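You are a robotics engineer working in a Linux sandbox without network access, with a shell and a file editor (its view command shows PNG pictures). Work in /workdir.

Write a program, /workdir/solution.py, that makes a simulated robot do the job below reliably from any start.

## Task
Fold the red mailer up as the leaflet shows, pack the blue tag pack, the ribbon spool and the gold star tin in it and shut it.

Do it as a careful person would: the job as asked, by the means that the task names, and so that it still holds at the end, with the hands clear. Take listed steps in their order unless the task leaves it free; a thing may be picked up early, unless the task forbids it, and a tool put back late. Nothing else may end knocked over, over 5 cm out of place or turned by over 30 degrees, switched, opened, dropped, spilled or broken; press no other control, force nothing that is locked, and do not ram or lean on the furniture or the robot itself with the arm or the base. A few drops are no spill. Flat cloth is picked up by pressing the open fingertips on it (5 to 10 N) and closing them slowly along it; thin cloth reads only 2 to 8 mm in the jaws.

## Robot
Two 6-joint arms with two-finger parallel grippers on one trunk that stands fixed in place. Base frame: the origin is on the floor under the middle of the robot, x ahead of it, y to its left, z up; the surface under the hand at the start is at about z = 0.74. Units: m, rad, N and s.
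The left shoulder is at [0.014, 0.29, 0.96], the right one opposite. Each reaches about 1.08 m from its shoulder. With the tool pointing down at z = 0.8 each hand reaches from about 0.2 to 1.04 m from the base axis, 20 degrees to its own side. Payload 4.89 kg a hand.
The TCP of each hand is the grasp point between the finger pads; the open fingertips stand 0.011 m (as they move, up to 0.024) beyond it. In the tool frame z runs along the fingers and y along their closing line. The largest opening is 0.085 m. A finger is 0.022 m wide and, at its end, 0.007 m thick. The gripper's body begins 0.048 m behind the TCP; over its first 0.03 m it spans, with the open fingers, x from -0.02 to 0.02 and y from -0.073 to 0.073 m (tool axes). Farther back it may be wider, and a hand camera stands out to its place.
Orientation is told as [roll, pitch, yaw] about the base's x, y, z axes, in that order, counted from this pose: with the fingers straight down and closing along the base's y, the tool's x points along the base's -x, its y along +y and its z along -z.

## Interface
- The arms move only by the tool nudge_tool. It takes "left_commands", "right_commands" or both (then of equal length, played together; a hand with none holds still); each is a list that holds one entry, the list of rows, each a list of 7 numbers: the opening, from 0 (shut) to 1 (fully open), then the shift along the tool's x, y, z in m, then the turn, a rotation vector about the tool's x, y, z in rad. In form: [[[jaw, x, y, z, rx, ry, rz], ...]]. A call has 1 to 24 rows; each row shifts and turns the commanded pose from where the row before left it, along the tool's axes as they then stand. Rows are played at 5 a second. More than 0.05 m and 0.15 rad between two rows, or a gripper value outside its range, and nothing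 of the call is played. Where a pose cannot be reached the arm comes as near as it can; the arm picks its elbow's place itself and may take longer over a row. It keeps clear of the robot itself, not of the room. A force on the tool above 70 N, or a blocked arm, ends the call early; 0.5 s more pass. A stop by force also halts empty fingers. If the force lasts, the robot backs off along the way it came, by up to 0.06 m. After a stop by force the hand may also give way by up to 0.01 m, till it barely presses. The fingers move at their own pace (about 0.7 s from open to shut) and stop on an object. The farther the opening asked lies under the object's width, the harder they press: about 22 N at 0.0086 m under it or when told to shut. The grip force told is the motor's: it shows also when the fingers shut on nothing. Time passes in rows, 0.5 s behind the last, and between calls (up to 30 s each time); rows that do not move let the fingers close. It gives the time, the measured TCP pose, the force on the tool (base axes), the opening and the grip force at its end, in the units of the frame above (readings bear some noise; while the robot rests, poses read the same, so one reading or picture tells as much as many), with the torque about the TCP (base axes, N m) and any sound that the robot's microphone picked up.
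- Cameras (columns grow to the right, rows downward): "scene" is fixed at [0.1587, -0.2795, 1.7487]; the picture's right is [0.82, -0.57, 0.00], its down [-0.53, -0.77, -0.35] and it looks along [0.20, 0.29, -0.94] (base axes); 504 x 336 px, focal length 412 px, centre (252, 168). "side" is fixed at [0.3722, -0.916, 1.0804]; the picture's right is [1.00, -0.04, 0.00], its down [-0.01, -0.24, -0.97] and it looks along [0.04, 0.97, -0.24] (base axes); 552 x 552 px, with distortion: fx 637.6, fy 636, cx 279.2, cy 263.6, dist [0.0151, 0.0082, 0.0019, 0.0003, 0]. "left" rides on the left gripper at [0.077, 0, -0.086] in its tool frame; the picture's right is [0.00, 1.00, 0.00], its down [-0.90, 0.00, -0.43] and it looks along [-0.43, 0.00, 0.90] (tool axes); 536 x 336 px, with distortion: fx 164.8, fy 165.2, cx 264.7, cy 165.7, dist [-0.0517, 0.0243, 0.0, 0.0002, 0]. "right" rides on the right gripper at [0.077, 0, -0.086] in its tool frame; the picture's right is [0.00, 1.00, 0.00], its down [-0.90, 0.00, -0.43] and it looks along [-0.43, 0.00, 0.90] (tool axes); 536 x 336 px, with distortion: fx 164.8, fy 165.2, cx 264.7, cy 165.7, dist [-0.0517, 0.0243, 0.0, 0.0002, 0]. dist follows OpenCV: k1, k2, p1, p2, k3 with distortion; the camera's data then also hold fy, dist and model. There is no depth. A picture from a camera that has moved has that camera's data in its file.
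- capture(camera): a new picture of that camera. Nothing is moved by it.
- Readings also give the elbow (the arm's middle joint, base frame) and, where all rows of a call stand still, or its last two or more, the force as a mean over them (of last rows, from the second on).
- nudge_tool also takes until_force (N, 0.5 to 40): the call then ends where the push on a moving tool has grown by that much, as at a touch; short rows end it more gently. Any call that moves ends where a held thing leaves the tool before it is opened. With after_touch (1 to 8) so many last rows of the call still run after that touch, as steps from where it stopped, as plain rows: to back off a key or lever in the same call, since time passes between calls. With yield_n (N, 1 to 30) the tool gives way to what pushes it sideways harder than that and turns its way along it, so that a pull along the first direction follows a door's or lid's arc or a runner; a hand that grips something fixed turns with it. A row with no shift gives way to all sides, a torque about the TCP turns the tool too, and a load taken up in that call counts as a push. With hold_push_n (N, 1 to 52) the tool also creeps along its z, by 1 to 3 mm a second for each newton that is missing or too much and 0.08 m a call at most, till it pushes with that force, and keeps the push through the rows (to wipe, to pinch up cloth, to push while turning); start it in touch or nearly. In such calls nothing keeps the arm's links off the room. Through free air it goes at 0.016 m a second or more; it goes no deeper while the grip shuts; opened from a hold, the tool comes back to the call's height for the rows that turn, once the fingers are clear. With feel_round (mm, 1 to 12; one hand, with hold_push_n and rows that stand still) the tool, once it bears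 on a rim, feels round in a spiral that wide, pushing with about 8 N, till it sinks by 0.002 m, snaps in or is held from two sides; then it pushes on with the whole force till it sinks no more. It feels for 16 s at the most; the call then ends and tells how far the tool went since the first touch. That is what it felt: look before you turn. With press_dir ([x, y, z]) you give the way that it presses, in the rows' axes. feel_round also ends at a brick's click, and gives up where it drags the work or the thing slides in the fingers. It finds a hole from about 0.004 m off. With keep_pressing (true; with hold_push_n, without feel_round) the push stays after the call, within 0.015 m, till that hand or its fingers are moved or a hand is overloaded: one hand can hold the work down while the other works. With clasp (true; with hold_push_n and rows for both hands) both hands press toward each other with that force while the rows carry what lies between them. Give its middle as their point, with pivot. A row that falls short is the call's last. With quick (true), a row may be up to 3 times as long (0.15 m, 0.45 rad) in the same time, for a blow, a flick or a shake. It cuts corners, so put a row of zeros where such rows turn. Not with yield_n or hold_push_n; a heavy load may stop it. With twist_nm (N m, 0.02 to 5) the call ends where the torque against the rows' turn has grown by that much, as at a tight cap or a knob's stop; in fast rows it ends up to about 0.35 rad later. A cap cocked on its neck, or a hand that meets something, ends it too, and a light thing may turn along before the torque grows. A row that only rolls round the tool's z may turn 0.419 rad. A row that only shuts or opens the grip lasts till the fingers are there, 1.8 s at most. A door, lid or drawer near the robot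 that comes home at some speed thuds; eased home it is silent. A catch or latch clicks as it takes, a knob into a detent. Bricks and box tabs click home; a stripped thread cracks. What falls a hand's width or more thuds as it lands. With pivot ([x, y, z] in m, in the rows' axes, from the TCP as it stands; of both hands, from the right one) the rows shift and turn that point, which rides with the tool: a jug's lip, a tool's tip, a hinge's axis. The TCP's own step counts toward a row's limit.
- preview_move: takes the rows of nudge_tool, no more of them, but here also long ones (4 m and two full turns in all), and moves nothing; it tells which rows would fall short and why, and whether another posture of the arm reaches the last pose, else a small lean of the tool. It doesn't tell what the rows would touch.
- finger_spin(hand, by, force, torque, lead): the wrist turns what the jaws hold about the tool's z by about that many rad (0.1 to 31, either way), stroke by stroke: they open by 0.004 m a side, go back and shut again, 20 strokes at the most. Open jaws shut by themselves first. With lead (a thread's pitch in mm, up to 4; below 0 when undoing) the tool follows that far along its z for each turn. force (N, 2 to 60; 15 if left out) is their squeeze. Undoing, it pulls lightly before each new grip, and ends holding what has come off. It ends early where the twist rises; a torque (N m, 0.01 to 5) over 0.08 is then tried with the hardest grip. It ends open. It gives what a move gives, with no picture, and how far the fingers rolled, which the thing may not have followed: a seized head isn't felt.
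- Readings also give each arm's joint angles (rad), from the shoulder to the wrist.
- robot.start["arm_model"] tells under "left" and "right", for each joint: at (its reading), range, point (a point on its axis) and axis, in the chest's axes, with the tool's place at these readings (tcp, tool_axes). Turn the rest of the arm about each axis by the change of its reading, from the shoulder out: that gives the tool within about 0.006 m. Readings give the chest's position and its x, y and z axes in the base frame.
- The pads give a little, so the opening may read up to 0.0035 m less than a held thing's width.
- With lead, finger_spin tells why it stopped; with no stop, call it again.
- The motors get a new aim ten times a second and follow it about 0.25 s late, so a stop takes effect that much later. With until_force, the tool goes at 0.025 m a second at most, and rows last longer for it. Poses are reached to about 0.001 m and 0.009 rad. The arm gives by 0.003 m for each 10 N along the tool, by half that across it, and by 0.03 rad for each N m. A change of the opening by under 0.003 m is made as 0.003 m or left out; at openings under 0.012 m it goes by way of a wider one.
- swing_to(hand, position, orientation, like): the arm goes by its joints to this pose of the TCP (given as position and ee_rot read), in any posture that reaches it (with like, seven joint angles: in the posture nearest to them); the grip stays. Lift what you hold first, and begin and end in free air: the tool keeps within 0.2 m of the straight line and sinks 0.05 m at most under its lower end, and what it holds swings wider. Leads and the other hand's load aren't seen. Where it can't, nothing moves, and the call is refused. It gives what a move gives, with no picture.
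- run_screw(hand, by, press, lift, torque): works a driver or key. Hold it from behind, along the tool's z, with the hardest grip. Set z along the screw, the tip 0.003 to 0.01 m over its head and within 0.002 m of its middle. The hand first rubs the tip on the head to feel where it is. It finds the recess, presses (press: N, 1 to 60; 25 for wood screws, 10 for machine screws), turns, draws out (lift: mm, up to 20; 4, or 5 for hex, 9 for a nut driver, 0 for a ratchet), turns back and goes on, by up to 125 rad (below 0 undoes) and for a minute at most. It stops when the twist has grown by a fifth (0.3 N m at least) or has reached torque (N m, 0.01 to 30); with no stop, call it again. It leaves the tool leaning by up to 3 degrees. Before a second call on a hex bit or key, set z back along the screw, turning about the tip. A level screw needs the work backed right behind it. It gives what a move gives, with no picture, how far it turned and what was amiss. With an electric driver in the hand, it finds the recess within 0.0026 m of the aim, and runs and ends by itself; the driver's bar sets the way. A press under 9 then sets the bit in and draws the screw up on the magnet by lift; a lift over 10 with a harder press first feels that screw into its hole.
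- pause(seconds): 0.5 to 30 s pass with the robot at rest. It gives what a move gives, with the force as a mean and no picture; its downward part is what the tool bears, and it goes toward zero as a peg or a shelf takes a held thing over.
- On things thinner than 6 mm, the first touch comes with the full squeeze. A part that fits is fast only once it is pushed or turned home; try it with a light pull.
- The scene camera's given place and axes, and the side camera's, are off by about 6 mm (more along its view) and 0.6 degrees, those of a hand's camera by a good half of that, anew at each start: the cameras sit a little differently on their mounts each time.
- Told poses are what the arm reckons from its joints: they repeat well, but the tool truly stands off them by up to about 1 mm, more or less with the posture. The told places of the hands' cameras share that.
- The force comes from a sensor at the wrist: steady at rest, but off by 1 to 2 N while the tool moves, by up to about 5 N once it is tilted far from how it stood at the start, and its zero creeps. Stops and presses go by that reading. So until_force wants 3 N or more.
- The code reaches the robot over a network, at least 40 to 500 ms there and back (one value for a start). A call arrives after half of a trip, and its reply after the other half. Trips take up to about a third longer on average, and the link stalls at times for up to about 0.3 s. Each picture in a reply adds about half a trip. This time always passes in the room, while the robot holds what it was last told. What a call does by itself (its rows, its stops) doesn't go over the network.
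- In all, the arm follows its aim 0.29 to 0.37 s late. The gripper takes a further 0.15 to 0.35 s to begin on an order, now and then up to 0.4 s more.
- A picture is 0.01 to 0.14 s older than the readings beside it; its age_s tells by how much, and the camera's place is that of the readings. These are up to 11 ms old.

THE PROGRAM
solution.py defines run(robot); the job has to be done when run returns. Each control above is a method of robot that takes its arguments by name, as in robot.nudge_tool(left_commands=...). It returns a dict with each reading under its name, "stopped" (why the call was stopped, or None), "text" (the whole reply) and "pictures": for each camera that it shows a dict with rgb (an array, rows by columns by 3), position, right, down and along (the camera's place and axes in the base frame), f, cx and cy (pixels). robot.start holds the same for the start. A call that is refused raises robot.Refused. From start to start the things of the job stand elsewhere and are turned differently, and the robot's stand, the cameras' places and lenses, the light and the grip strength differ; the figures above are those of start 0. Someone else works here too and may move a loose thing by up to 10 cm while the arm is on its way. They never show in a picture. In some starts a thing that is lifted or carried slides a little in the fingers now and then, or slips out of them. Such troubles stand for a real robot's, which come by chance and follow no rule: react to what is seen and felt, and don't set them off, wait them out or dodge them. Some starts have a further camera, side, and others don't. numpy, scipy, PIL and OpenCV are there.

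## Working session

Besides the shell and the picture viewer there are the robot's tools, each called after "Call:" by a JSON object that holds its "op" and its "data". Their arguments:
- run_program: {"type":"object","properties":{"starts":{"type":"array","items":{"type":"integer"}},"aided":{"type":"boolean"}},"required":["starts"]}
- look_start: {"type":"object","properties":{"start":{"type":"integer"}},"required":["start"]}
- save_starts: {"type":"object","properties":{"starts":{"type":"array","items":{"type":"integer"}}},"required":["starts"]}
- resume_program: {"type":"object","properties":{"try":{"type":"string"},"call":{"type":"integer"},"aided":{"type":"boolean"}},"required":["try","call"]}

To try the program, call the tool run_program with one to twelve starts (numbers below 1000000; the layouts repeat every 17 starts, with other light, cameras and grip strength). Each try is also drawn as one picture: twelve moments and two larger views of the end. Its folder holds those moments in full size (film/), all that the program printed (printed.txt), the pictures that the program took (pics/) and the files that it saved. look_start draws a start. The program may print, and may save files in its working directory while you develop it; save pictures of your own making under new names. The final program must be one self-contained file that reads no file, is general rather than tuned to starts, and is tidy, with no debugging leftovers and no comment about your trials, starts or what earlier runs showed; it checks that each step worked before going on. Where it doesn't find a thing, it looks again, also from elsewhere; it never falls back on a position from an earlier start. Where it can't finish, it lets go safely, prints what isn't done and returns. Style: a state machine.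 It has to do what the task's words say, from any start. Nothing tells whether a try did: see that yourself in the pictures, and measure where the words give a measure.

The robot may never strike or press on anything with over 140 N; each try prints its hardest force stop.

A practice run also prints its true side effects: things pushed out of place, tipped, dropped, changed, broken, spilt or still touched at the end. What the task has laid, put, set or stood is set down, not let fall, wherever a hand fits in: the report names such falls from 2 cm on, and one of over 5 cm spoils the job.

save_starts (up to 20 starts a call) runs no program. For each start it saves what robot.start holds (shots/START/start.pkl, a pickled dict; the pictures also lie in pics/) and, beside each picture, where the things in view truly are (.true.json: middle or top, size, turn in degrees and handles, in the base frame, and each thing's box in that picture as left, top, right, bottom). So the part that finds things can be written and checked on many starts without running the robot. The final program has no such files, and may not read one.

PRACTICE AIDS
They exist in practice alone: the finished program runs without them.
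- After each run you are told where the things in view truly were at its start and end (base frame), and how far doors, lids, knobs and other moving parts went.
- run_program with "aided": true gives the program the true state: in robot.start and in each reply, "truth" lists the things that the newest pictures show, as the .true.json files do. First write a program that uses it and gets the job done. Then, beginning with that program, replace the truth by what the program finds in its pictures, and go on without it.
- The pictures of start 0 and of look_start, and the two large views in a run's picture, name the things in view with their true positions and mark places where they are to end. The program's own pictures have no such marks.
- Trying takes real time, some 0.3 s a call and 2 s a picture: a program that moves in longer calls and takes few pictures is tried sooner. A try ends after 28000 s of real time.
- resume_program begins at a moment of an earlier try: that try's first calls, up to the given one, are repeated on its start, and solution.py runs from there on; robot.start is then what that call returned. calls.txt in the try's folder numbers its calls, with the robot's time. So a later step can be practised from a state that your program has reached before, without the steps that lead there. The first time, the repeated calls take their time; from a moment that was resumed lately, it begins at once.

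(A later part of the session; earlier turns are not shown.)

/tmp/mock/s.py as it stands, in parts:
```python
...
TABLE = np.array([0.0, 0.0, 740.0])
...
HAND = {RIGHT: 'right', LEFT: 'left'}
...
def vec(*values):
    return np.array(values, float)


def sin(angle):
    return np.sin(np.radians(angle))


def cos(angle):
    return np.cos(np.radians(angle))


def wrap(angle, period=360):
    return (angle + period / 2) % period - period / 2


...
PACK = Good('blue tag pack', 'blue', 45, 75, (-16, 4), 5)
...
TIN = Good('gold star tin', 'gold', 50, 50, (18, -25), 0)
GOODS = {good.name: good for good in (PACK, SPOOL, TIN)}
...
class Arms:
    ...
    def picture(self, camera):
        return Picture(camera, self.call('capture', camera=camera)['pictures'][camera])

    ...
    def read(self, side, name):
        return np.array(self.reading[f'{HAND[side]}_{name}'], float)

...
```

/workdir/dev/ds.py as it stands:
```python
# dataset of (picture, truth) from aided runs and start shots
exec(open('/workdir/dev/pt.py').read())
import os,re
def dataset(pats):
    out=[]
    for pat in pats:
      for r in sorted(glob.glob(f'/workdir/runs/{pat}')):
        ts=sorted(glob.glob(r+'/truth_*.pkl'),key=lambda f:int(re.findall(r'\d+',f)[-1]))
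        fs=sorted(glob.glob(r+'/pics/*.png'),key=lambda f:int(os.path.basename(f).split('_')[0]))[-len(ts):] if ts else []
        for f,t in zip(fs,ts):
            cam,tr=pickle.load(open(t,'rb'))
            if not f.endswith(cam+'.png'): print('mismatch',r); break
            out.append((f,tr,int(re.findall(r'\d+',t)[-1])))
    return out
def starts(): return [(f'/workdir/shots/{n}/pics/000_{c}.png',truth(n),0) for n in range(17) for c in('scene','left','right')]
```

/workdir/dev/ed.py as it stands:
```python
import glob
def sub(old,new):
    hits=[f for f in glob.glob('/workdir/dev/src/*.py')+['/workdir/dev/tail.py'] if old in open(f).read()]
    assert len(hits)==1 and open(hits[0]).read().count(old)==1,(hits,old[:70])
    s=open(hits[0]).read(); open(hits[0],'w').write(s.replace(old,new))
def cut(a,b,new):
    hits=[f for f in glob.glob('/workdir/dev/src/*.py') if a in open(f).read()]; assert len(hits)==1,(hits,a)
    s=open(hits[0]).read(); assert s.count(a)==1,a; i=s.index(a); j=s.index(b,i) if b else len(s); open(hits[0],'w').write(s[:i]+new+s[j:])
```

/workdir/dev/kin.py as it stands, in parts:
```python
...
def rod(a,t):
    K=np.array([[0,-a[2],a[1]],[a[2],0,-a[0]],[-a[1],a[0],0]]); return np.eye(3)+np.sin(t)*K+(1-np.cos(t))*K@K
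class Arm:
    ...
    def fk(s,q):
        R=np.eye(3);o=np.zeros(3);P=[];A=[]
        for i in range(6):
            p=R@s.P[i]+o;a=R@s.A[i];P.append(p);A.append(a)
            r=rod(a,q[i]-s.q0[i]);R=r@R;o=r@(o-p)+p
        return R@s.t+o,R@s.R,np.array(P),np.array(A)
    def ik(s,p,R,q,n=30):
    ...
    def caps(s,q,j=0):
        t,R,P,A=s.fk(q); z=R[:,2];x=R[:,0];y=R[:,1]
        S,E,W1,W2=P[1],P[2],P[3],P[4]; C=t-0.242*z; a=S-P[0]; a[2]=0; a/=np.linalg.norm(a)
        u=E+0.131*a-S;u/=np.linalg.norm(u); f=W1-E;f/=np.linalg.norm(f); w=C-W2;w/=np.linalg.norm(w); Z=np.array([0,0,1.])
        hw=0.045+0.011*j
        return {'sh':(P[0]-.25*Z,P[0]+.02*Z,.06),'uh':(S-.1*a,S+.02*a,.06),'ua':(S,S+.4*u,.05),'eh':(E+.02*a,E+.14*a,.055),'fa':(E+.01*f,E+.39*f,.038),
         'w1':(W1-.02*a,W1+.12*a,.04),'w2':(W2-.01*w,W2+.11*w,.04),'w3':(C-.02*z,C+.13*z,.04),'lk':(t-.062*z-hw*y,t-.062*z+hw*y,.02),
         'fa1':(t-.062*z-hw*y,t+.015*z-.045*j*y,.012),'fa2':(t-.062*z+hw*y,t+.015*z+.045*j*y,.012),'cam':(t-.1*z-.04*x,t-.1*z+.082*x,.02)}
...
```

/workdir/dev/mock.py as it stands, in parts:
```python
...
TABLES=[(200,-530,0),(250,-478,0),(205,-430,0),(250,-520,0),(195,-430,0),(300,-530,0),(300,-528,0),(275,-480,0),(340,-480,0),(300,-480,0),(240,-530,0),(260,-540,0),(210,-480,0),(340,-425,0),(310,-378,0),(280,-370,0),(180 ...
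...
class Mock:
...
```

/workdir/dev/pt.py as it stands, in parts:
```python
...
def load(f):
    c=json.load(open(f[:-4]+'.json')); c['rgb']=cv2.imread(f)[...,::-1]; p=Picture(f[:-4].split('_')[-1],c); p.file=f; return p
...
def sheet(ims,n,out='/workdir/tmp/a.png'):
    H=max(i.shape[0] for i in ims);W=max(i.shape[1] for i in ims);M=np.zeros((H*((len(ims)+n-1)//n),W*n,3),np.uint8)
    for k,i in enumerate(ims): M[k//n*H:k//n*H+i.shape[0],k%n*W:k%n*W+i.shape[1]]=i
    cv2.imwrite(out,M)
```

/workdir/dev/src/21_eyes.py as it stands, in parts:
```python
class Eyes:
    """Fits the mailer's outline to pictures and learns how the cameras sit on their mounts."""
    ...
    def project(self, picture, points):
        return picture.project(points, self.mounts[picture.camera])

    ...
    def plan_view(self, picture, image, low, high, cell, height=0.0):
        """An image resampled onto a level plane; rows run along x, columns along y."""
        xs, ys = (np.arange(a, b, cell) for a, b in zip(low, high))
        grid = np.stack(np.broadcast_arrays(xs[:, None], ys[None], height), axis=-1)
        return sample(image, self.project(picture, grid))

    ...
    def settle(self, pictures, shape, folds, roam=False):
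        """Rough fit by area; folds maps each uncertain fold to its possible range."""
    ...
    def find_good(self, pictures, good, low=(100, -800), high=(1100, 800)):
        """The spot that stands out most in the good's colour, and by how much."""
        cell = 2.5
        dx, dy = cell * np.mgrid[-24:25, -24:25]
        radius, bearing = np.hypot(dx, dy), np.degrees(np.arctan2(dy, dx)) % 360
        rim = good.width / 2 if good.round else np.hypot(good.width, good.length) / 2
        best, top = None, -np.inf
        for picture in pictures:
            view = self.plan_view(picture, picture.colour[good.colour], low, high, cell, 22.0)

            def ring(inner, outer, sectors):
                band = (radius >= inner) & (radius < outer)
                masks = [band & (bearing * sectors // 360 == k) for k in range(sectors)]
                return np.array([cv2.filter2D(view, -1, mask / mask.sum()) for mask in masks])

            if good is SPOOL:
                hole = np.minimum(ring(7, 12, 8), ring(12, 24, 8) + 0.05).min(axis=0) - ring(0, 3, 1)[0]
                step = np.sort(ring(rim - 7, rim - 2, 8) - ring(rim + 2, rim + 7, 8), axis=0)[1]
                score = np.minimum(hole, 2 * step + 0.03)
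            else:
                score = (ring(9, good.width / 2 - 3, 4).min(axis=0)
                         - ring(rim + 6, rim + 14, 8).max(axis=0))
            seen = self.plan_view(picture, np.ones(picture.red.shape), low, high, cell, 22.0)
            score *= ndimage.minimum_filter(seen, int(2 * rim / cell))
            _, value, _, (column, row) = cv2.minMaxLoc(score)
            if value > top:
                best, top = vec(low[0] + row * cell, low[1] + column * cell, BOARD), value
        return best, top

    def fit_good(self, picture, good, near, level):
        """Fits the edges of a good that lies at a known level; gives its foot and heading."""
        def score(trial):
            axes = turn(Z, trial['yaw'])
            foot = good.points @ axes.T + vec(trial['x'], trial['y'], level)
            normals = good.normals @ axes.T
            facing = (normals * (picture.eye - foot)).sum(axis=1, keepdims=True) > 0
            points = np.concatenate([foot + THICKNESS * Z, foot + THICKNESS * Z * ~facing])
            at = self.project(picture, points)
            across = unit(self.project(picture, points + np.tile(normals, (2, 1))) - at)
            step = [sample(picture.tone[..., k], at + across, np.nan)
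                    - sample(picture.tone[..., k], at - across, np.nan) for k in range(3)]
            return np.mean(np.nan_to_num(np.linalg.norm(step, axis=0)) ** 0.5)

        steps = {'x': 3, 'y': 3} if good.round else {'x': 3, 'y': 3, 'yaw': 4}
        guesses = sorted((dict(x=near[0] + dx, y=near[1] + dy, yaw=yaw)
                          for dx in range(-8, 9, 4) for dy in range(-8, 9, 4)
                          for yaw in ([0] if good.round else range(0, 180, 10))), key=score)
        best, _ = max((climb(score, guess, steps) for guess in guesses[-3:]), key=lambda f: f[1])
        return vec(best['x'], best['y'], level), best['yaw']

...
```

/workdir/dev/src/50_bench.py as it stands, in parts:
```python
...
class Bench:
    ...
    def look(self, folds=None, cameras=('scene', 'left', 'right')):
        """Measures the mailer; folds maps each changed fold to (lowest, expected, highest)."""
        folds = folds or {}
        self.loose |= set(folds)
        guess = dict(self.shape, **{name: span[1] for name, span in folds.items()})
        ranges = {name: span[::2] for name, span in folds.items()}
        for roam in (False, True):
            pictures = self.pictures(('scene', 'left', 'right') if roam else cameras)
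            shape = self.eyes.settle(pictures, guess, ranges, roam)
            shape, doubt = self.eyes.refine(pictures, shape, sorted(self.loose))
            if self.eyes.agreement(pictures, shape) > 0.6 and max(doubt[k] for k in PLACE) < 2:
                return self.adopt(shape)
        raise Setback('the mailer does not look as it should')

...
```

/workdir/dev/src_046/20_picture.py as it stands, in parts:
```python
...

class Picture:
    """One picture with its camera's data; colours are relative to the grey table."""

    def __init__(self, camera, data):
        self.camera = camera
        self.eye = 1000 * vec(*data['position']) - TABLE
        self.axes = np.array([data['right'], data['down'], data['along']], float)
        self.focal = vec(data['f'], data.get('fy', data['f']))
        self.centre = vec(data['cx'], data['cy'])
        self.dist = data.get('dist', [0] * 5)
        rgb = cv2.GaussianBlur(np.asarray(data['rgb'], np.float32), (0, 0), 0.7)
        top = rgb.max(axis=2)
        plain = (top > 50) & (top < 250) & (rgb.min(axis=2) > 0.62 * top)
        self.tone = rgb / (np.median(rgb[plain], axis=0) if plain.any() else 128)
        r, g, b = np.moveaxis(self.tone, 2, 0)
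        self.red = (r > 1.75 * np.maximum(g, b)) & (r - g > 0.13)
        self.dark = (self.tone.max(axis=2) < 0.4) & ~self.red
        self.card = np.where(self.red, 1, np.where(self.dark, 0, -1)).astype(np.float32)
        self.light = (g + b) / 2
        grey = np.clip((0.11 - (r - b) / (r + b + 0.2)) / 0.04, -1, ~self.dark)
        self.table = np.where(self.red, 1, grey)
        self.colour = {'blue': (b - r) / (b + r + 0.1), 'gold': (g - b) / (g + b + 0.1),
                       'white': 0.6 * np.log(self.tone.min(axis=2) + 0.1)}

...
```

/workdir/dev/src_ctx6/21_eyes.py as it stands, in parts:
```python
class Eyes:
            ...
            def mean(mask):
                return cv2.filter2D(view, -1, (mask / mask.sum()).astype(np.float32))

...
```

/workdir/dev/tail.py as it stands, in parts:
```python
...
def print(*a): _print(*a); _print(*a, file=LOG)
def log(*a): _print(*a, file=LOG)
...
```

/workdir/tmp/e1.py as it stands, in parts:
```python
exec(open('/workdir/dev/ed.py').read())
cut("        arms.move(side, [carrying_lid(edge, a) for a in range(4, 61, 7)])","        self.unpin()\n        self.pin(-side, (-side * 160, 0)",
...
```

View /workdir/tmp/a.png

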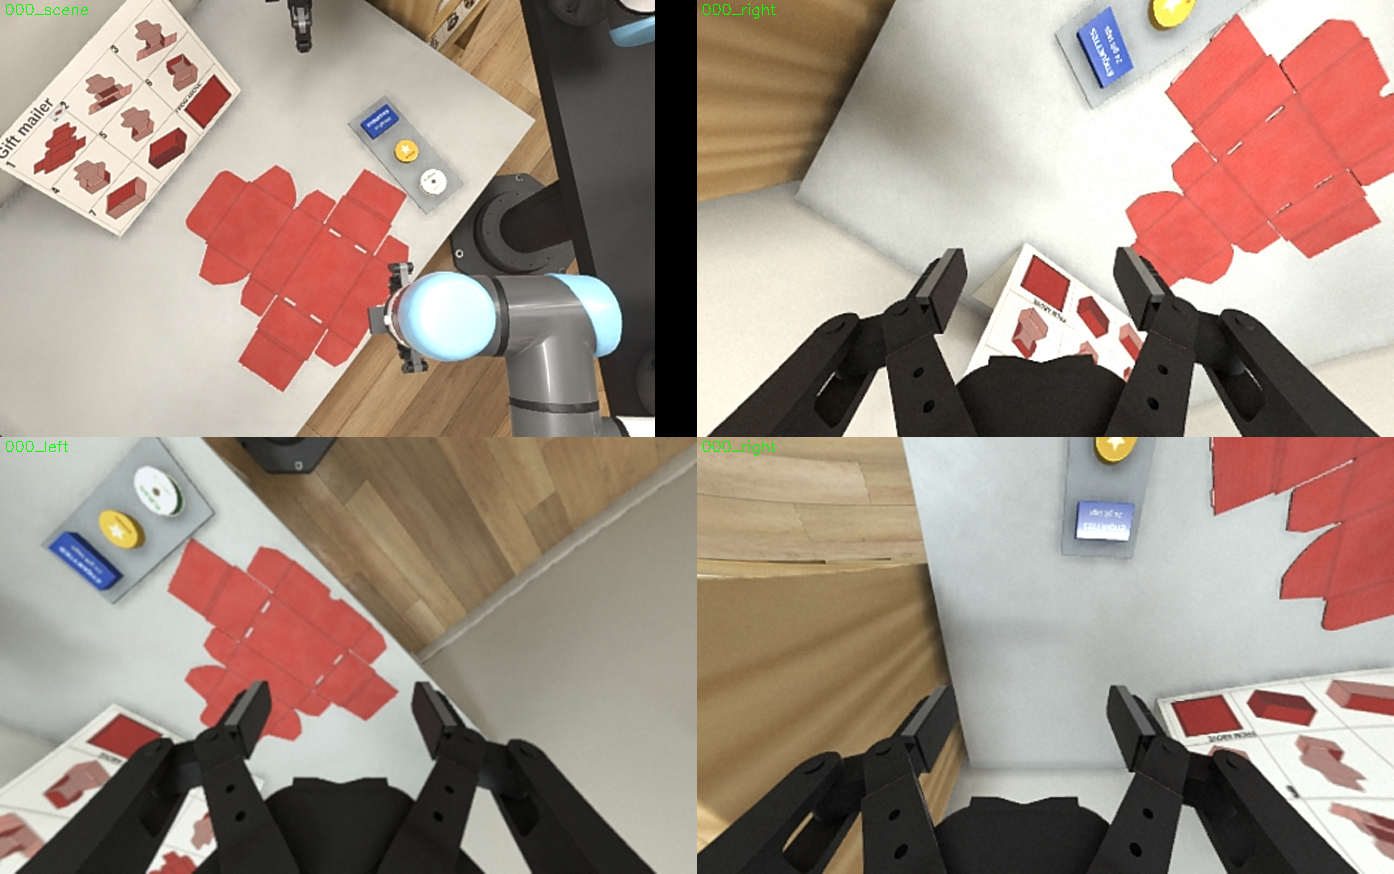

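View /workdir/shots/16/pics/000_side.png

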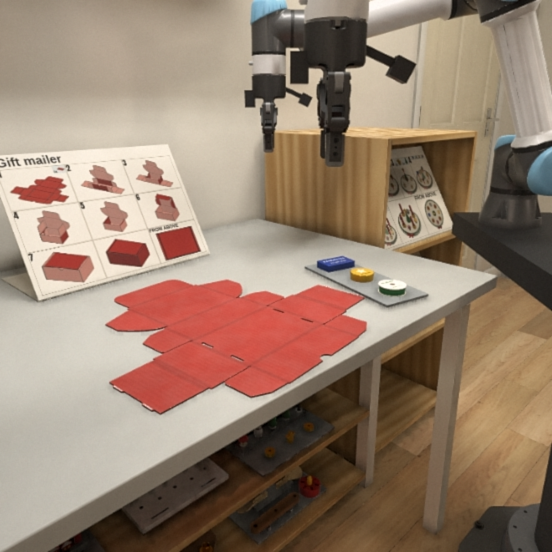

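```bash
cd /workdir && cat > /tmp/k1.py <<'EOF'
import sys; sys.path.insert(0,'/workdir/dev')
from mock import *
np.set_printoptions(precision=0,suppress=True)
m=Mock(16); A=m.A['right']
T=TABLES[16]; Rt=rod(np.array([0,0,1.]),np.radians(T[2]))
for yaw in (-148+90,-148-90):
  for lean in (0,5):
    Rz=rod(np.array([0,0,1.]),np.radians(yaw))
    z=np.array([0,np.sin(np.radians(lean)),-np.cos(np.radians(lean))]); x=np.array([0,-1.,0]); x-=z*(x@z); x/=np.linalg.norm(x)
    R=Rz@np.stack([x,np.cross(z,x),z],1)
    q,e=A.ik(np.array([.542,-.188,.74+.03]),R,A.q0,200); c=A.caps(q)
    t,_,P,_=A.fk(q)
    print(yaw,lean,e.round(4),'W1',P[3]*1000,'table',(P[3]*1000-(T[0],T[1],0))@Rt,'W2',P[4]*1000,'E',P[2]*1000,room(c,T) if 'room' in globals() else '')
EOF
python3 /tmp/k1.py; ROOM=45 N=20 OMP_NUM_THREADS=1 python3 dev/mock2.py 16; sed -n 5,7p dev/mock.py
```

```text
-58 0 0.0 W1 [ 469. -332. 1012.] table [ 329.   79. 1012.] W2 [ 444. -207. 1012.] E [ 253. -375. 1336.] 
-58 5 0.0 W1 [ 449. -342. 1003.] table [ 322.   58. 1003.] W2 [ 426. -217. 1003.] E [ 249. -378. 1338.] 
-238 0 0.0 W1 [ 469. -332. 1012.] table [ 329.   79. 1012.] W2 [ 444. -207. 1012.] E [ 253. -375. 1336.] 
-238 5 0.0 W1 [ 489. -322. 1019.] table [ 336.  100. 1019.] W2 [ 462. -198. 1019.] E [ 258. -371. 1333.] 
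16 [680.  70. -75.] calls 256 t 599 
     #8 touch_table:908<raise_lid:1110 cabinet 44 eh
     #80 fold_ears:1222 cabinet 19 fa
     #81 fold_ears:1225 cabinet 25 fa
     #167 approach:1345<pack:1300 cabinet 21 w1
     #168 pick:1397<pack:1300 cabinet 15 w1
     #169 pick:1398<pack:1300 cabinet 5 fa
     #170 pick:1402<pack:1300 cabinet 6 fa
     #171 pick:1403<pack:1300 cabinet 7 fa
     #172 pick:1406<pack:1300 cabinet 13 fa
ROOM=float(os.environ.get('ROOM',30))
def roomgap(c,table):
    A=rod(np.array([0,0,1.]),np.radians(table[2])); out={}
```

```bash
cd /workdir && sed -n '/=== (.slide/,/=== (.raise_front/p' runs/047_start220/log.txt | cut -c1-200; sed -n '/=== (.raise_lid/,/=== (.set_wall/p' runs/047_start208/log.txt | cut -c1-190 | tail -24; grep room runs/047*/log.txt | cut -c1-150
```

```text
=== ('slide',) after call 55
#56 unpin:855 t102 l(-163.8,3.4,20.2) 
#57 park:836 t105 l(-170.5,-49.7,200.4) 
   saw x=696(-0.9) y=133(+0.1) yaw=-128(-0.2) B=97(+1.0) tk=33(+2.6) Lbe=-36(-0.9) Rbe=-36(-0.6) agree 0.93
#61 pin:841 t108 r(150.3,-0.1,10.3) 
#62 pin:842 t110 r(149.8,-0.4,3.2) F(4,0,18) 
#63 pin:841 t112 l(-149.3,-0.5,9.6) 
#64 pin:842 t113 l(-148.8,-0.6,3.6) F(2,-4,18) 
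#65 follow_route:1156 t114 l(-176.8,4.6,3.6) F(4,-2,17) r(123.6,-1.3,3.3) F(9,3,17) >> x=714 y=152
   saw x=715(+1.0) y=155(+3.2) yaw=-129(-0.2) B=97(+1.1) tk=33(+2.6) Lbe=-36(-0.9) Rbe=-36(-0.6) agree 0.93
#66 follow_route:1156 t119 l(-10.1,-85.7,3.7) F(-11,-0,18) r(170.7,154.2,3.1) F(4,-4,21) >> x=697 y=80 yaw=-82
   saw x=690(-7.0) y=70(-10.0) yaw=-75(+7.0) B=97(+1.1) tk=33(+2.6) Lbe=-36(-0.9) Rbe=-36(-0.6) agree 0.93
#67 slide:1141 t120 l(-148.5,-0.3,27.0) r(149.8,-1.5,26.4) F(1,2,0) 
#68 park:836 t122 l(-169.4,-49.2,200.1) >> B=86
#69 park:836 t124 r(170.0,-49.1,199.9) 
   saw x=697(-0.2) y=79(-0.2) yaw=-82(-0.1) B=87(+0.4) tk=31(+0.2) Lbe=-37(-0.9) Rbe=-36(-0.5) agree 0.91
raise front
=== ('raise_front',) after call 72
#22 crease:934 t43 l(-15.2,309.0,42.1) w25.2 >> tk=25
#23 push_up:945 t46 l(-14.9,242.8,48.3) F(-1,2,-0) w42.8 >> tk=78
#24 take_edge:951 t49 l(-14.8,261.6,45.0) w2.9 
#25 unpin:855 t51 r(20.5,185.6,24.7) 
#26 pin:841 t53 r(19.3,19.8,10.0) 
#27 pin:842 t55 r(19.1,20.0,5.5) F(2,-2,21) 
#28 raise_lid:1114 t58 l(-14.5,149.5,211.3) F(-2,-1,-6) w2.9 >> B=54 lid=9 tk=37
#29 follow_route:1156 t60 l(-36.8,140.0,211.6) F(1,-0,-3) w3.2 r(-0.4,11.6,5.6) F(7,2,20) >> x=318 y=174
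   saw x=317(-0.5) y=175(+1.3) yaw=-104(-0.4) agree 0.90
#30 follow_route:1156 t65 l(-123.2,362.2,211.3) F(0,-1,-5) w3.2 r(-57.6,245.5,5.4) F(3,-5,19) >> lid=6 tk=39 x=547 y=191 yaw=-90
   saw x=550(+3.0) y=190(-1.0) yaw=-90(+0.0) agree 0.90
#31 raise_lid:1118 t66 l(-15.3,223.9,148.0) F(-0,-2,-1) w3.2 >> B=30 lid=3 tk=57
#32 unpin:855 t68 r(19.5,20.0,28.7) >> x=550
#33 pin:841 t70 r(160.3,-0.2,9.9) 
#34 pin:842 t72 r(160.0,-0.0,3.4) F(3,-8,31) 
#35 raise_lid:1122 t76 l(-15.4,-91.8,183.9) F(-2,3,0) w3.2 >> B=127 lid=6 tk=-6
#36 raise_lid:1124 t80 l(-15.3,-91.8,183.9) F(-2,3,0) w3.2 r(160.0,0.1,3.4) F(2,-8,35) 
#37 raise_lid:1125 t82 l(-14.9,71.4,236.1) F(-2,1,2) w3.2 >> B=80 lid=4 tk=25
#38 raise_lid:1126 t85 l(-14.9,72.1,234.5) w42.0 >> B=78 lid=2 tk=20
#39 raise_lid:1128 t88 l(-169.0,-20.5,279.4) w42.0 >> B=67
#40 park:836 t91 l(-170.4,-50.4,199.9) 
   saw x=550(-0.1) y=191(-0.0) yaw=-90(-0.2) B=67(+0.7) tk=20(+1.7) agree 0.86
set wall back wall
=== ('set_wall', 'back wall') after call 43
runs/047_start205/log.txt:   room [array([362.1, 124. , -61.6]), array([600., 130., -90.])]
runs/047_start208/log.txt:   room [array([ 317.5,  175.3, -104.4]), array([550., 190., -90.])]
runs/047_start209/log.txt:   room [array([424.6, 142.7, -87.4]), array([610.,  80., -90.])]
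runs/047_start212/log.txt:   room [array([441.6, 185.7, -72.9]), array([530., 150., -80.])]
runs/047_start213/log.txt:   room [array([438.3, 124.2, -80.6]), array([ 610.,  140., -100.])]
runs/047_start214/log.txt:   room [array([ 363.4,   88.1, -119.6]), array([600.,  90., -90.])]
runs/047_start215/log.txt:   room [array([403.2, 128.3, -85.3]), array([600.,  80., -90.])]
runs/047_start220/log.txt:   room [array([ 715. ,  155.2, -129.2]), array([690.,  70., -75.])]
```

```bash
cd /workdir && cat > dev/ev_goods.py <<'EOF'
# evaluates colour detectors on single pictures: score at the true place, best score elsewhere, error
exec(open('/workdir/dev/ds.py').read())
D=dataset(['045*','046*','047*'])+starts()
e=Eyes(); cell=2.5; out=[]
for f,tr,n in D:
    p=load(f)
    for g in (PACK,TIN):
        if g.name not in tr: continue
        c=vec(*tr[g.name]['centre'])*1e3-TABLE
        if c[2]>20: continue
        px=e.project(p,c+vec(0,0,8)+45*np.array([X,Y,-X,-Y])); H,W=p.red.shape
        if not((px>0).all() and (px<(W,H)).all()): continue
        d=np.linalg.norm(p.eye-c)
        if p.camera!='scene' and d>330: continue
        if p.camera=='scene' and n%3: continue
        low=c[:2]-200; view=e.plan_view(p,p.colour[g.colour],low,low+400,cell,22.)
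        dark=e.plan_view(p,p.dark|p.red,low,low+400,cell,22.)[70:91,70:91].mean()
        if dark>0.15: continue
        seen=e.plan_view(p,np.ones(p.red.shape),low,low+400,cell,22.)
        out.append((f,g.name,view.astype(np.float16),seen>0.99,tr[g.name]['yaw']))
pickle.dump(out,open('/workdir/tmp/views.pkl','wb')); print(len(out))
EOF
time python3 dev/ev_goods.py
```

```text
407
real	1m8.303s
user	1m5.296s
sys	0m0.703s
```

```bash
cd /workdir && cat > /tmp/g2.py <<'EOF'
exec(open('/workdir/dev/pt.py').read())
V=pickle.load(open('/workdir/tmp/views.pkl','rb')); cell=2.5
dx, dy = cell * np.mgrid[-24:25, -24:25]
radius, bearing = np.hypot(dx, dy), np.degrees(np.arctan2(dy, dx)) % 360
def ring(view,inner, outer, sectors):
    band = (radius >= inner) & (radius < outer)
    masks = [band & (bearing * sectors // 360 == k) for k in range(sectors)]
    return np.array([cv2.filter2D(view, -1, mask / mask.sum()) for mask in masks])
def A(v,g,rim): return ring(v,9,g.width/2-3,4).min(0)-ring(v,rim+6,rim+14,8).max(0)
def B(v,g,rim): return np.sort(ring(v,9,g.width/2-3,8),0)[3]-ring(v,rim+6,rim+14,8).max(0)
def C(v,g,rim): return ring(v,0,(g.width+g.length)/4,1)[0]-ring(v,rim+6,rim+14,8).max(0)
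def D(v,g,rim): return ring(v,0,(g.width+g.length)/4,4).min(0)*.5+.5*ring(v,0,(g.width+g.length)/4,1)[0]-ring(v,rim+6,rim+14,8).max(0)
def E(v,g,rim): return ring(v,0,(g.width+g.length)/4,4).min(0)-ring(v,rim+6,rim+14,8).max(0)
for name in (PACK.name,TIN.name):
  g=GOODS[name]; rim=g.width / 2 if g.round else np.hypot(g.width, g.length) / 2
  for cam in ('hand','scene'):
    for F in (A,B,C,D,E):
        R=[]
        for f,n,v,seen,yaw in V:
            if n!=name or ('scene' in f)!=(cam=='scene'): continue
            s=F(v.astype(np.float32),g,rim)*ndimage.minimum_filter(seen.astype(np.float32),int(2*rim/cell))
            I,J=np.mgrid[:160,:160]; d=np.hypot(I-80,J-80)*cell
            k=np.unravel_index(np.argmax(np.where(d<35,s,-9)),s.shape); R.append((s[k],s[d>50].max(),d[k],f))
        a=np.array([r[:3] for r in R]); vis=a[:,0]>0.03
        print(name[:4],cam,F.__name__,len(a),vis.sum(),'true pct',np.percentile(a[vis,0],[0,3,10,50]),'false',np.percentile(a[:,1],[90,97,100]),'err',np.percentile(a[vis,2],[50,90,97,100]),'wrong',(a[vis,1]>a[vis,0]).sum())
EOF
python3 /tmp/g2.py
```

```text
blue hand A 58 57 true pct [0.03 0.04 0.13 0.28] false [0.04 0.12 0.12] err [10.   26.12 28.13 29.26] wrong 0
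blue hand B 58 58 true pct [0.04 0.11 0.17 0.32] false [0.04 0.13 0.31] err [ 8.46 23.25 30.1  30.41] wrong 0
blue hand C 58 54 true pct [0.05 0.14 0.18 0.3 ] false [0.03 0.09 0.21] err [ 7.07 10.31 13.92 16.77] wrong 0
blue hand D 58 53 true pct [0.08 0.12 0.15 0.28] false [0.03 0.09 0.14] err [ 5.59 10.31 12.61 15.81] wrong 0
blue hand E 58 53 true pct [0.06 0.08 0.13 0.27] false [0.03 0.07 0.12] err [ 5.59 11.18 12.75 15.81] wrong 0
blue scene A 112 70 true pct [0.04 0.06 0.13 0.29] false [0.18 0.21 0.22] err [10.31 22.64 27.51 33.35] wrong 8
blue scene B 112 76 true pct [0.03 0.05 0.12 0.32] false [0.21 0.29 0.31] err [10.31 25.92 31.45 33.63] wrong 10
blue scene C 112 75 true pct [0.03 0.04 0.08 0.28] false [0.19 0.2  0.2 ] err [10.   28.74 33.92 34.  ] wrong 10
blue scene D 112 69 true pct [0.03 0.06 0.11 0.28] false [0.13 0.19 0.2 ] err [10.31 22.85 27.51 33.63] wrong 6
blue scene E 112 67 true pct [0.04 0.05 0.12 0.27] false [0.12 0.19 0.2 ] err [10.   22.64 25.17 29.26] wrong 7
gold hand A 109 109 true pct [0.05 0.07 0.11 0.31] false [0.04 0.05 0.09] err [ 5.    9.01 10.31 15.21] wrong 0
gold hand B 109 109 true pct [0.09 0.17 0.21 0.36] false [0.06 0.08 0.1 ] err [ 5.    9.01 10.23 10.61] wrong 0
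gold hand C 109 109 true pct [0.07 0.16 0.2  0.32] false [0.05 0.07 0.08] err [ 3.54  7.5   9.01 10.31] wrong 0
gold hand D 109 109 true pct [0.06 0.11 0.15 0.3 ] false [0.04 0.05 0.08] err [ 3.54  7.91 10.31 15.21] wrong 0
gold hand E 109 109 true pct [0.05 0.07 0.11 0.28] false [0.04 0.05 0.08] err [ 5.    9.21 10.97 15.21] wrong 0
gold scene A 128 88 true pct [0.04 0.08 0.1  0.25] false [0.07 0.08 0.09] err [10.31 18.45 25.5  28.5 ] wrong 0
gold scene B 128 96 true pct [0.03 0.05 0.16 0.29] false [0.07 0.09 0.09] err [ 7.91 18.36 26.38 32.88] wrong 0
gold scene C 128 95 true pct [0.03 0.05 0.12 0.24] false [0.07 0.08 0.09] err [10.   19.04 28.5  34.  ] wrong 0
gold scene D 128 93 true pct [0.04 0.05 0.11 0.23] false [0.07 0.08 0.09] err [10.31 19.04 28.08 33.35] wrong 0
gold scene E 128 91 true pct [0.04 0.04 0.09 0.22] false [0.07 0.08 0.09] err [10.   19.04 27.95 33.35] wrong 0
```

```bash
cd /workdir && cat > /tmp/e3.py <<'EOF'
exec(open('/workdir/dev/ed.py').read())
sub('''                score = (ring(9, good.width / 2 - 3, 4).min(axis=0)
                         - ring(rim + 6, rim + 14, 8).max(axis=0))
''','''                body = ring(0, (good.width + good.length) / 4, 4)
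                around = ring(rim + 6, rim + 14, 8).max(axis=0)
                score = (body.min(axis=0) + body.mean(axis=0)) / 2 - around
''')
sub('''            score *= ndimage.minimum_filter(seen, int(2 * rim / cell))
''','''            score *= ndimage.minimum_filter(seen, int(2 * rim / cell))
            score *= 0.5 if picture.camera == 'scene' else 1
''')
sub('''for dx in range(-8, 9, 4) for dy in range(-8, 9, 4)''','''for dx in range(-12, 13, 4) for dy in range(-12, 13, 4)''')
# own gripper
sub('''        plain = (top > 50) & (top < 250) & (rgb.min(axis=2) > 0.62 * top)
''','''        down, right = np.indices(top.shape) - self.centre[::-1, None, None]
        fingers = down / self.focal[1] > np.interp(np.abs(right) / self.focal[0], *OWN_FINGERS)
        fingers &= camera in HAND.values()
        plain = (top > 50) & (top < 250) & (rgb.min(axis=2) > 0.62 * top) & ~fingers
''')
sub('''self.dark = (self.tone.max(axis=2) < 0.4) & ~self.red''','''self.dark = ((self.tone.max(axis=2) < 0.4) | fingers) & ~self.red''')
sub('''class Picture:
''','''OWN_FINGERS = (0.11, 0.15, 0.36, 1.6), (0.03, 0.27, 0.3, 1.05)


class Picture:
''')
sub('''            shape = self.eyes.settle(pictures, guess, ranges, roam)
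''','''            distant = [p for p in pictures if not self.holder or p.camera != HAND[self.holder[0]]]
            shape = self.eyes.settle(distant, guess, ranges, roam)
''')
EOF
python3 /tmp/e3.py; cat > dev/ev_fit.py <<'EOF'
# find+fit error on the pictures taken in look_for / approach / find_packed
exec(open('/workdir/dev/ds.py').read())
from multiprocessing import Pool
def one(r):
    out=[]; L=open(r+'/log.txt').read().split('\n'); want={}; g=None
    for l in L:
        m=re.match(r"=== \('(\w+)'(?:, '(.*)')?.*call (\d+)",l)
        if m: g=GOODS.get(m[2]); st=m[3]
        m=re.match(r'#(\d+) (look_for|approach|find_packed)',l)
        if m and g:
            for k in (1,2): want[int(m[1])+k]=(g,m[2],st)
    for f,tr,n in dataset([os.path.basename(r)]):
        if n not in want or 'scene' in f: continue
        g,w,st=want[n]; e=Eyes(); e.mounts=pickle.load(open(f'{r}/state_{st}.pkl','rb'))[3]; p=load(f)
        c=vec(*tr[g.name]['centre'])*1e3-TABLE-8*Z
        near,s=e.find_good([p],g,c[:2]-150,c[:2]+150); foot,yaw=e.fit_good(p,g,near,c[2])
        out.append((g.colour,w,s,np.linalg.norm((near-c)[:2]),np.linalg.norm((foot-c)[:2]),0 if g.round else abs(wrap(yaw-tr[g.name]['yaw']-90,180)),f[14:]))
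    return out
with Pool(2) as P: R=sum(P.map(one,[r for a in sys.argv[1:] for r in sorted(glob.glob(f'/workdir/runs/{a}*'))],1),[])
for k in sorted({r[:2] for r in R}):
    a=np.array([r[2:6] for r in R if r[:2]==k]); print(k,len(a),'score',np.percentile(a[:,0],[0,10,50]),'near',np.percentile(a[:,1],[50,100]),'fit',np.percentile(a[:,2],[50,90,100]),'yaw',a[:,3].max())
for r in R:
    if r[2]<0.13 or r[4]>3 or r[5]>4: print(r[:2],np.array(r[2:6]),r[6])
EOF
time OMP_NUM_THREADS=1 python3 dev/ev_fit.py 045 046 047
```

```text
('blue', 'approach') 20 score [0.08 0.12 0.21] near [ 6.33 10.  ] fit [1.51 2.05 2.19] yaw 1.5
('blue', 'find_packed') 9 score [0.61 0.61 0.63] near [ 7.5  10.31] fit [0.95 1.45 1.67] yaw 1.0
('blue', 'look_for') 19 score [0.14 0.23 0.29] near [5.59 9.01] fit [1.03 1.95 2.25] yaw 1.0
('gold', 'approach') 16 score [0.27 0.34 0.37] near [1.25 5.59] fit [1.39 1.69 2.85] yaw 0.0
('gold', 'find_packed') 8 score [0.2  0.25 0.29] near [2.5  3.54] fit [0.63 1.05 1.38] yaw 0.0
('gold', 'look_for') 15 score [0.16 0.18 0.29] near [2.5  3.54] fit [1.13 1.41 2.08] yaw 0.0
('white', 'approach') 12 score [0.29 0.31 0.39] near [3.54 3.54] fit [1.22 1.68 2.02] yaw 0.0
('white', 'find_packed') 9 score [0.33 0.4  0.45] near [2.5  3.54] fit [1.   1.39 1.57] yaw 0.0
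('white', 'look_for') 12 score [0.32 0.35 0.38] near [0.  2.5] fit [1.02 1.35 1.57] yaw 0.0
('blue', 'approach') [0.13 5.59 0.95 1.  ] 047_start205/pics/245_right.png
('blue', 'approach') [0.12 7.07 1.27 1.  ] 047_start205/pics/269_right.png
('blue', 'approach') [0.11 7.07 1.62 1.  ] 047_start205/pics/285_right.png
('blue', 'approach') [0.08 5.59 0.8  1.5 ] 047_start209/pics/244_right.png
real	0m12.264s
user	0m22.534s
sys	0m0.168s
```

```bash
cd /workdir && cat > /tmp/v3.py <<'EOF'
exec(open('/workdir/dev/pt.py').read())
ims=[]
for f in ('047_start209/pics/244_right','047_start205/pics/285_right'):
    p=load(f'/workdir/runs/{f}.png'); im=cv2.imread(p.file)
    r,g,b=np.moveaxis(p.tone,2,0)
    ims+=[im]+[cv2.applyColorMap(np.clip(128+m*256,0,255).astype(np.uint8),cv2.COLORMAP_JET) for m in (p.colour['blue'],(b-r)/(np.sqrt(b+r)+.1)*.8)]
sheet([i[60:260,130:400] for i in ims],3)
a=cv2.imread('/workdir/tmp/a.png'); cv2.imwrite('/workdir/tmp/a.png',cv2.resize(a,None,fx=1.5,fy=1.5))
EOF
python3 /tmp/v3.py
```

```text
(no output)
```

View /workdir/tmp/a.png

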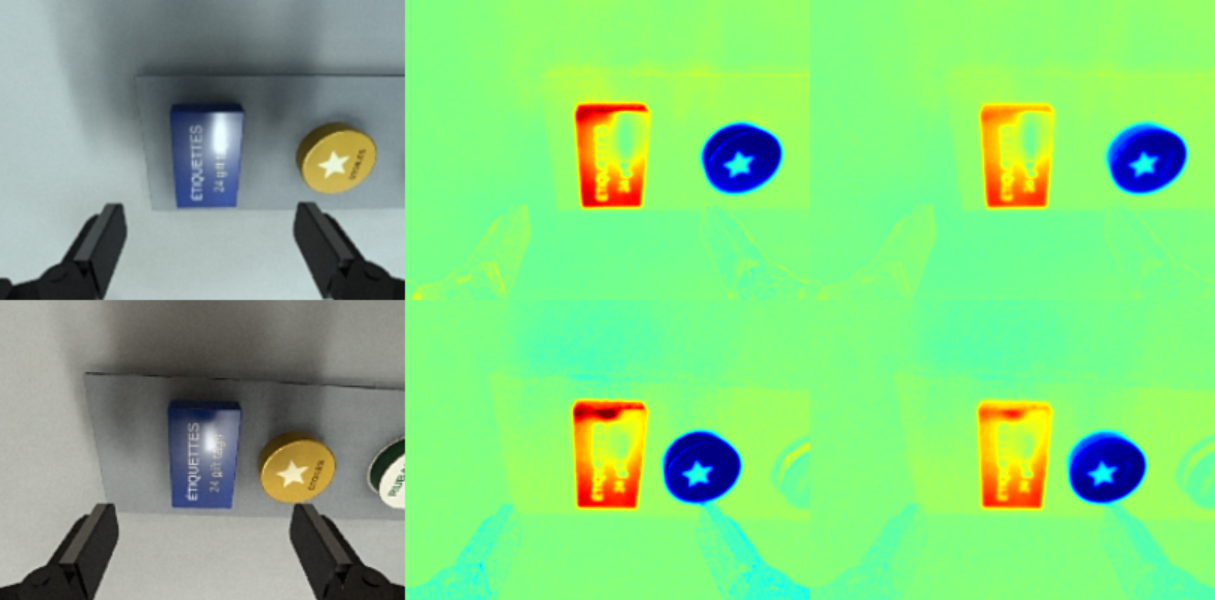

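```bash
cd /workdir && python3 - <<'EOF'
s=open('/tmp/g2.py').read()
s=s.replace("for name in (PACK","""K=cv2.getStructuringElement(cv2.MORPH_ELLIPSE,(13,13))
def F_(v,g,rim): return ring(cv2.morphologyEx(v,cv2.MORPH_CLOSE,K),0,(g.width+g.length)/4,1)[0]-ring(v,rim+6,rim+14,8).max(0)
def G_(v,g,rim): return ring(cv2.morphologyEx(v,cv2.MORPH_CLOSE,K),0,(g.width+g.length)/4,4).min(0)-ring(v,rim+6,rim+14,8).max(0)
def H_(v,g,rim): return D(cv2.morphologyEx(v,cv2.MORPH_CLOSE,K),g,rim)
for name in (PACK""").replace("(A,B,C,D,E)","(C,D,F_,G_,H_)").replace("vis=a[:,0]>0.03","vis=a[:,0]>(-9 if cam=='hand' else 0.03)").replace("[0,3,10,50]","[0,5,10,20,50]")
open('/tmp/g3.py','w').write(s)
EOF
python3 /tmp/g3.py | grep hand
```

```text
blue hand C 58 58 true pct [0.   0.02 0.14 0.19 0.29] false [0.03 0.09 0.21] err [ 7.07 12.79 31.47 34.82] wrong 3
blue hand D 58 58 true pct [ 0.   -0.    0.1   0.15  0.28] false [0.03 0.09 0.14] err [ 7.07 13.67 34.82 34.82] wrong 3
blue hand F_ 58 58 true pct [0.04 0.05 0.18 0.24 0.37] false [0.04 0.12 0.23] err [ 5.59 10.97 25.94 27.95] wrong 0
blue hand G_ 58 58 true pct [ 0.   -0.    0.12  0.18  0.34] false [0.04 0.09 0.15] err [ 5.59 12.57 34.82 34.82] wrong 4
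blue hand H_ 58 58 true pct [0.   0.02 0.14 0.2  0.35] false [0.02 0.03 0.13] err [ 6.33 11.17 34.82 34.82] wrong 2
gold hand C 109 109 true pct [0.07 0.16 0.2  0.22 0.32] false [0.05 0.07 0.08] err [ 3.54  7.5   9.01 10.31] wrong 0
gold hand D 109 109 true pct [0.06 0.13 0.15 0.18 0.3 ] false [0.04 0.05 0.08] err [ 3.54  7.91 10.31 15.21] wrong 0
gold hand F_ 109 109 true pct [0.1  0.19 0.23 0.26 0.37] false [0.08 0.09 0.11] err [ 3.54  7.5   9.01 10.31] wrong 0
gold hand G_ 109 109 true pct [0.06 0.13 0.16 0.21 0.34] false [0.06 0.08 0.09] err [ 5.    9.01 10.31 12.75] wrong 0
gold hand H_ 109 109 true pct [0.07 0.15 0.18 0.23 0.34] false [0.05 0.07 0.08] err [ 5.    8.13 10.   10.31] wrong 0
```

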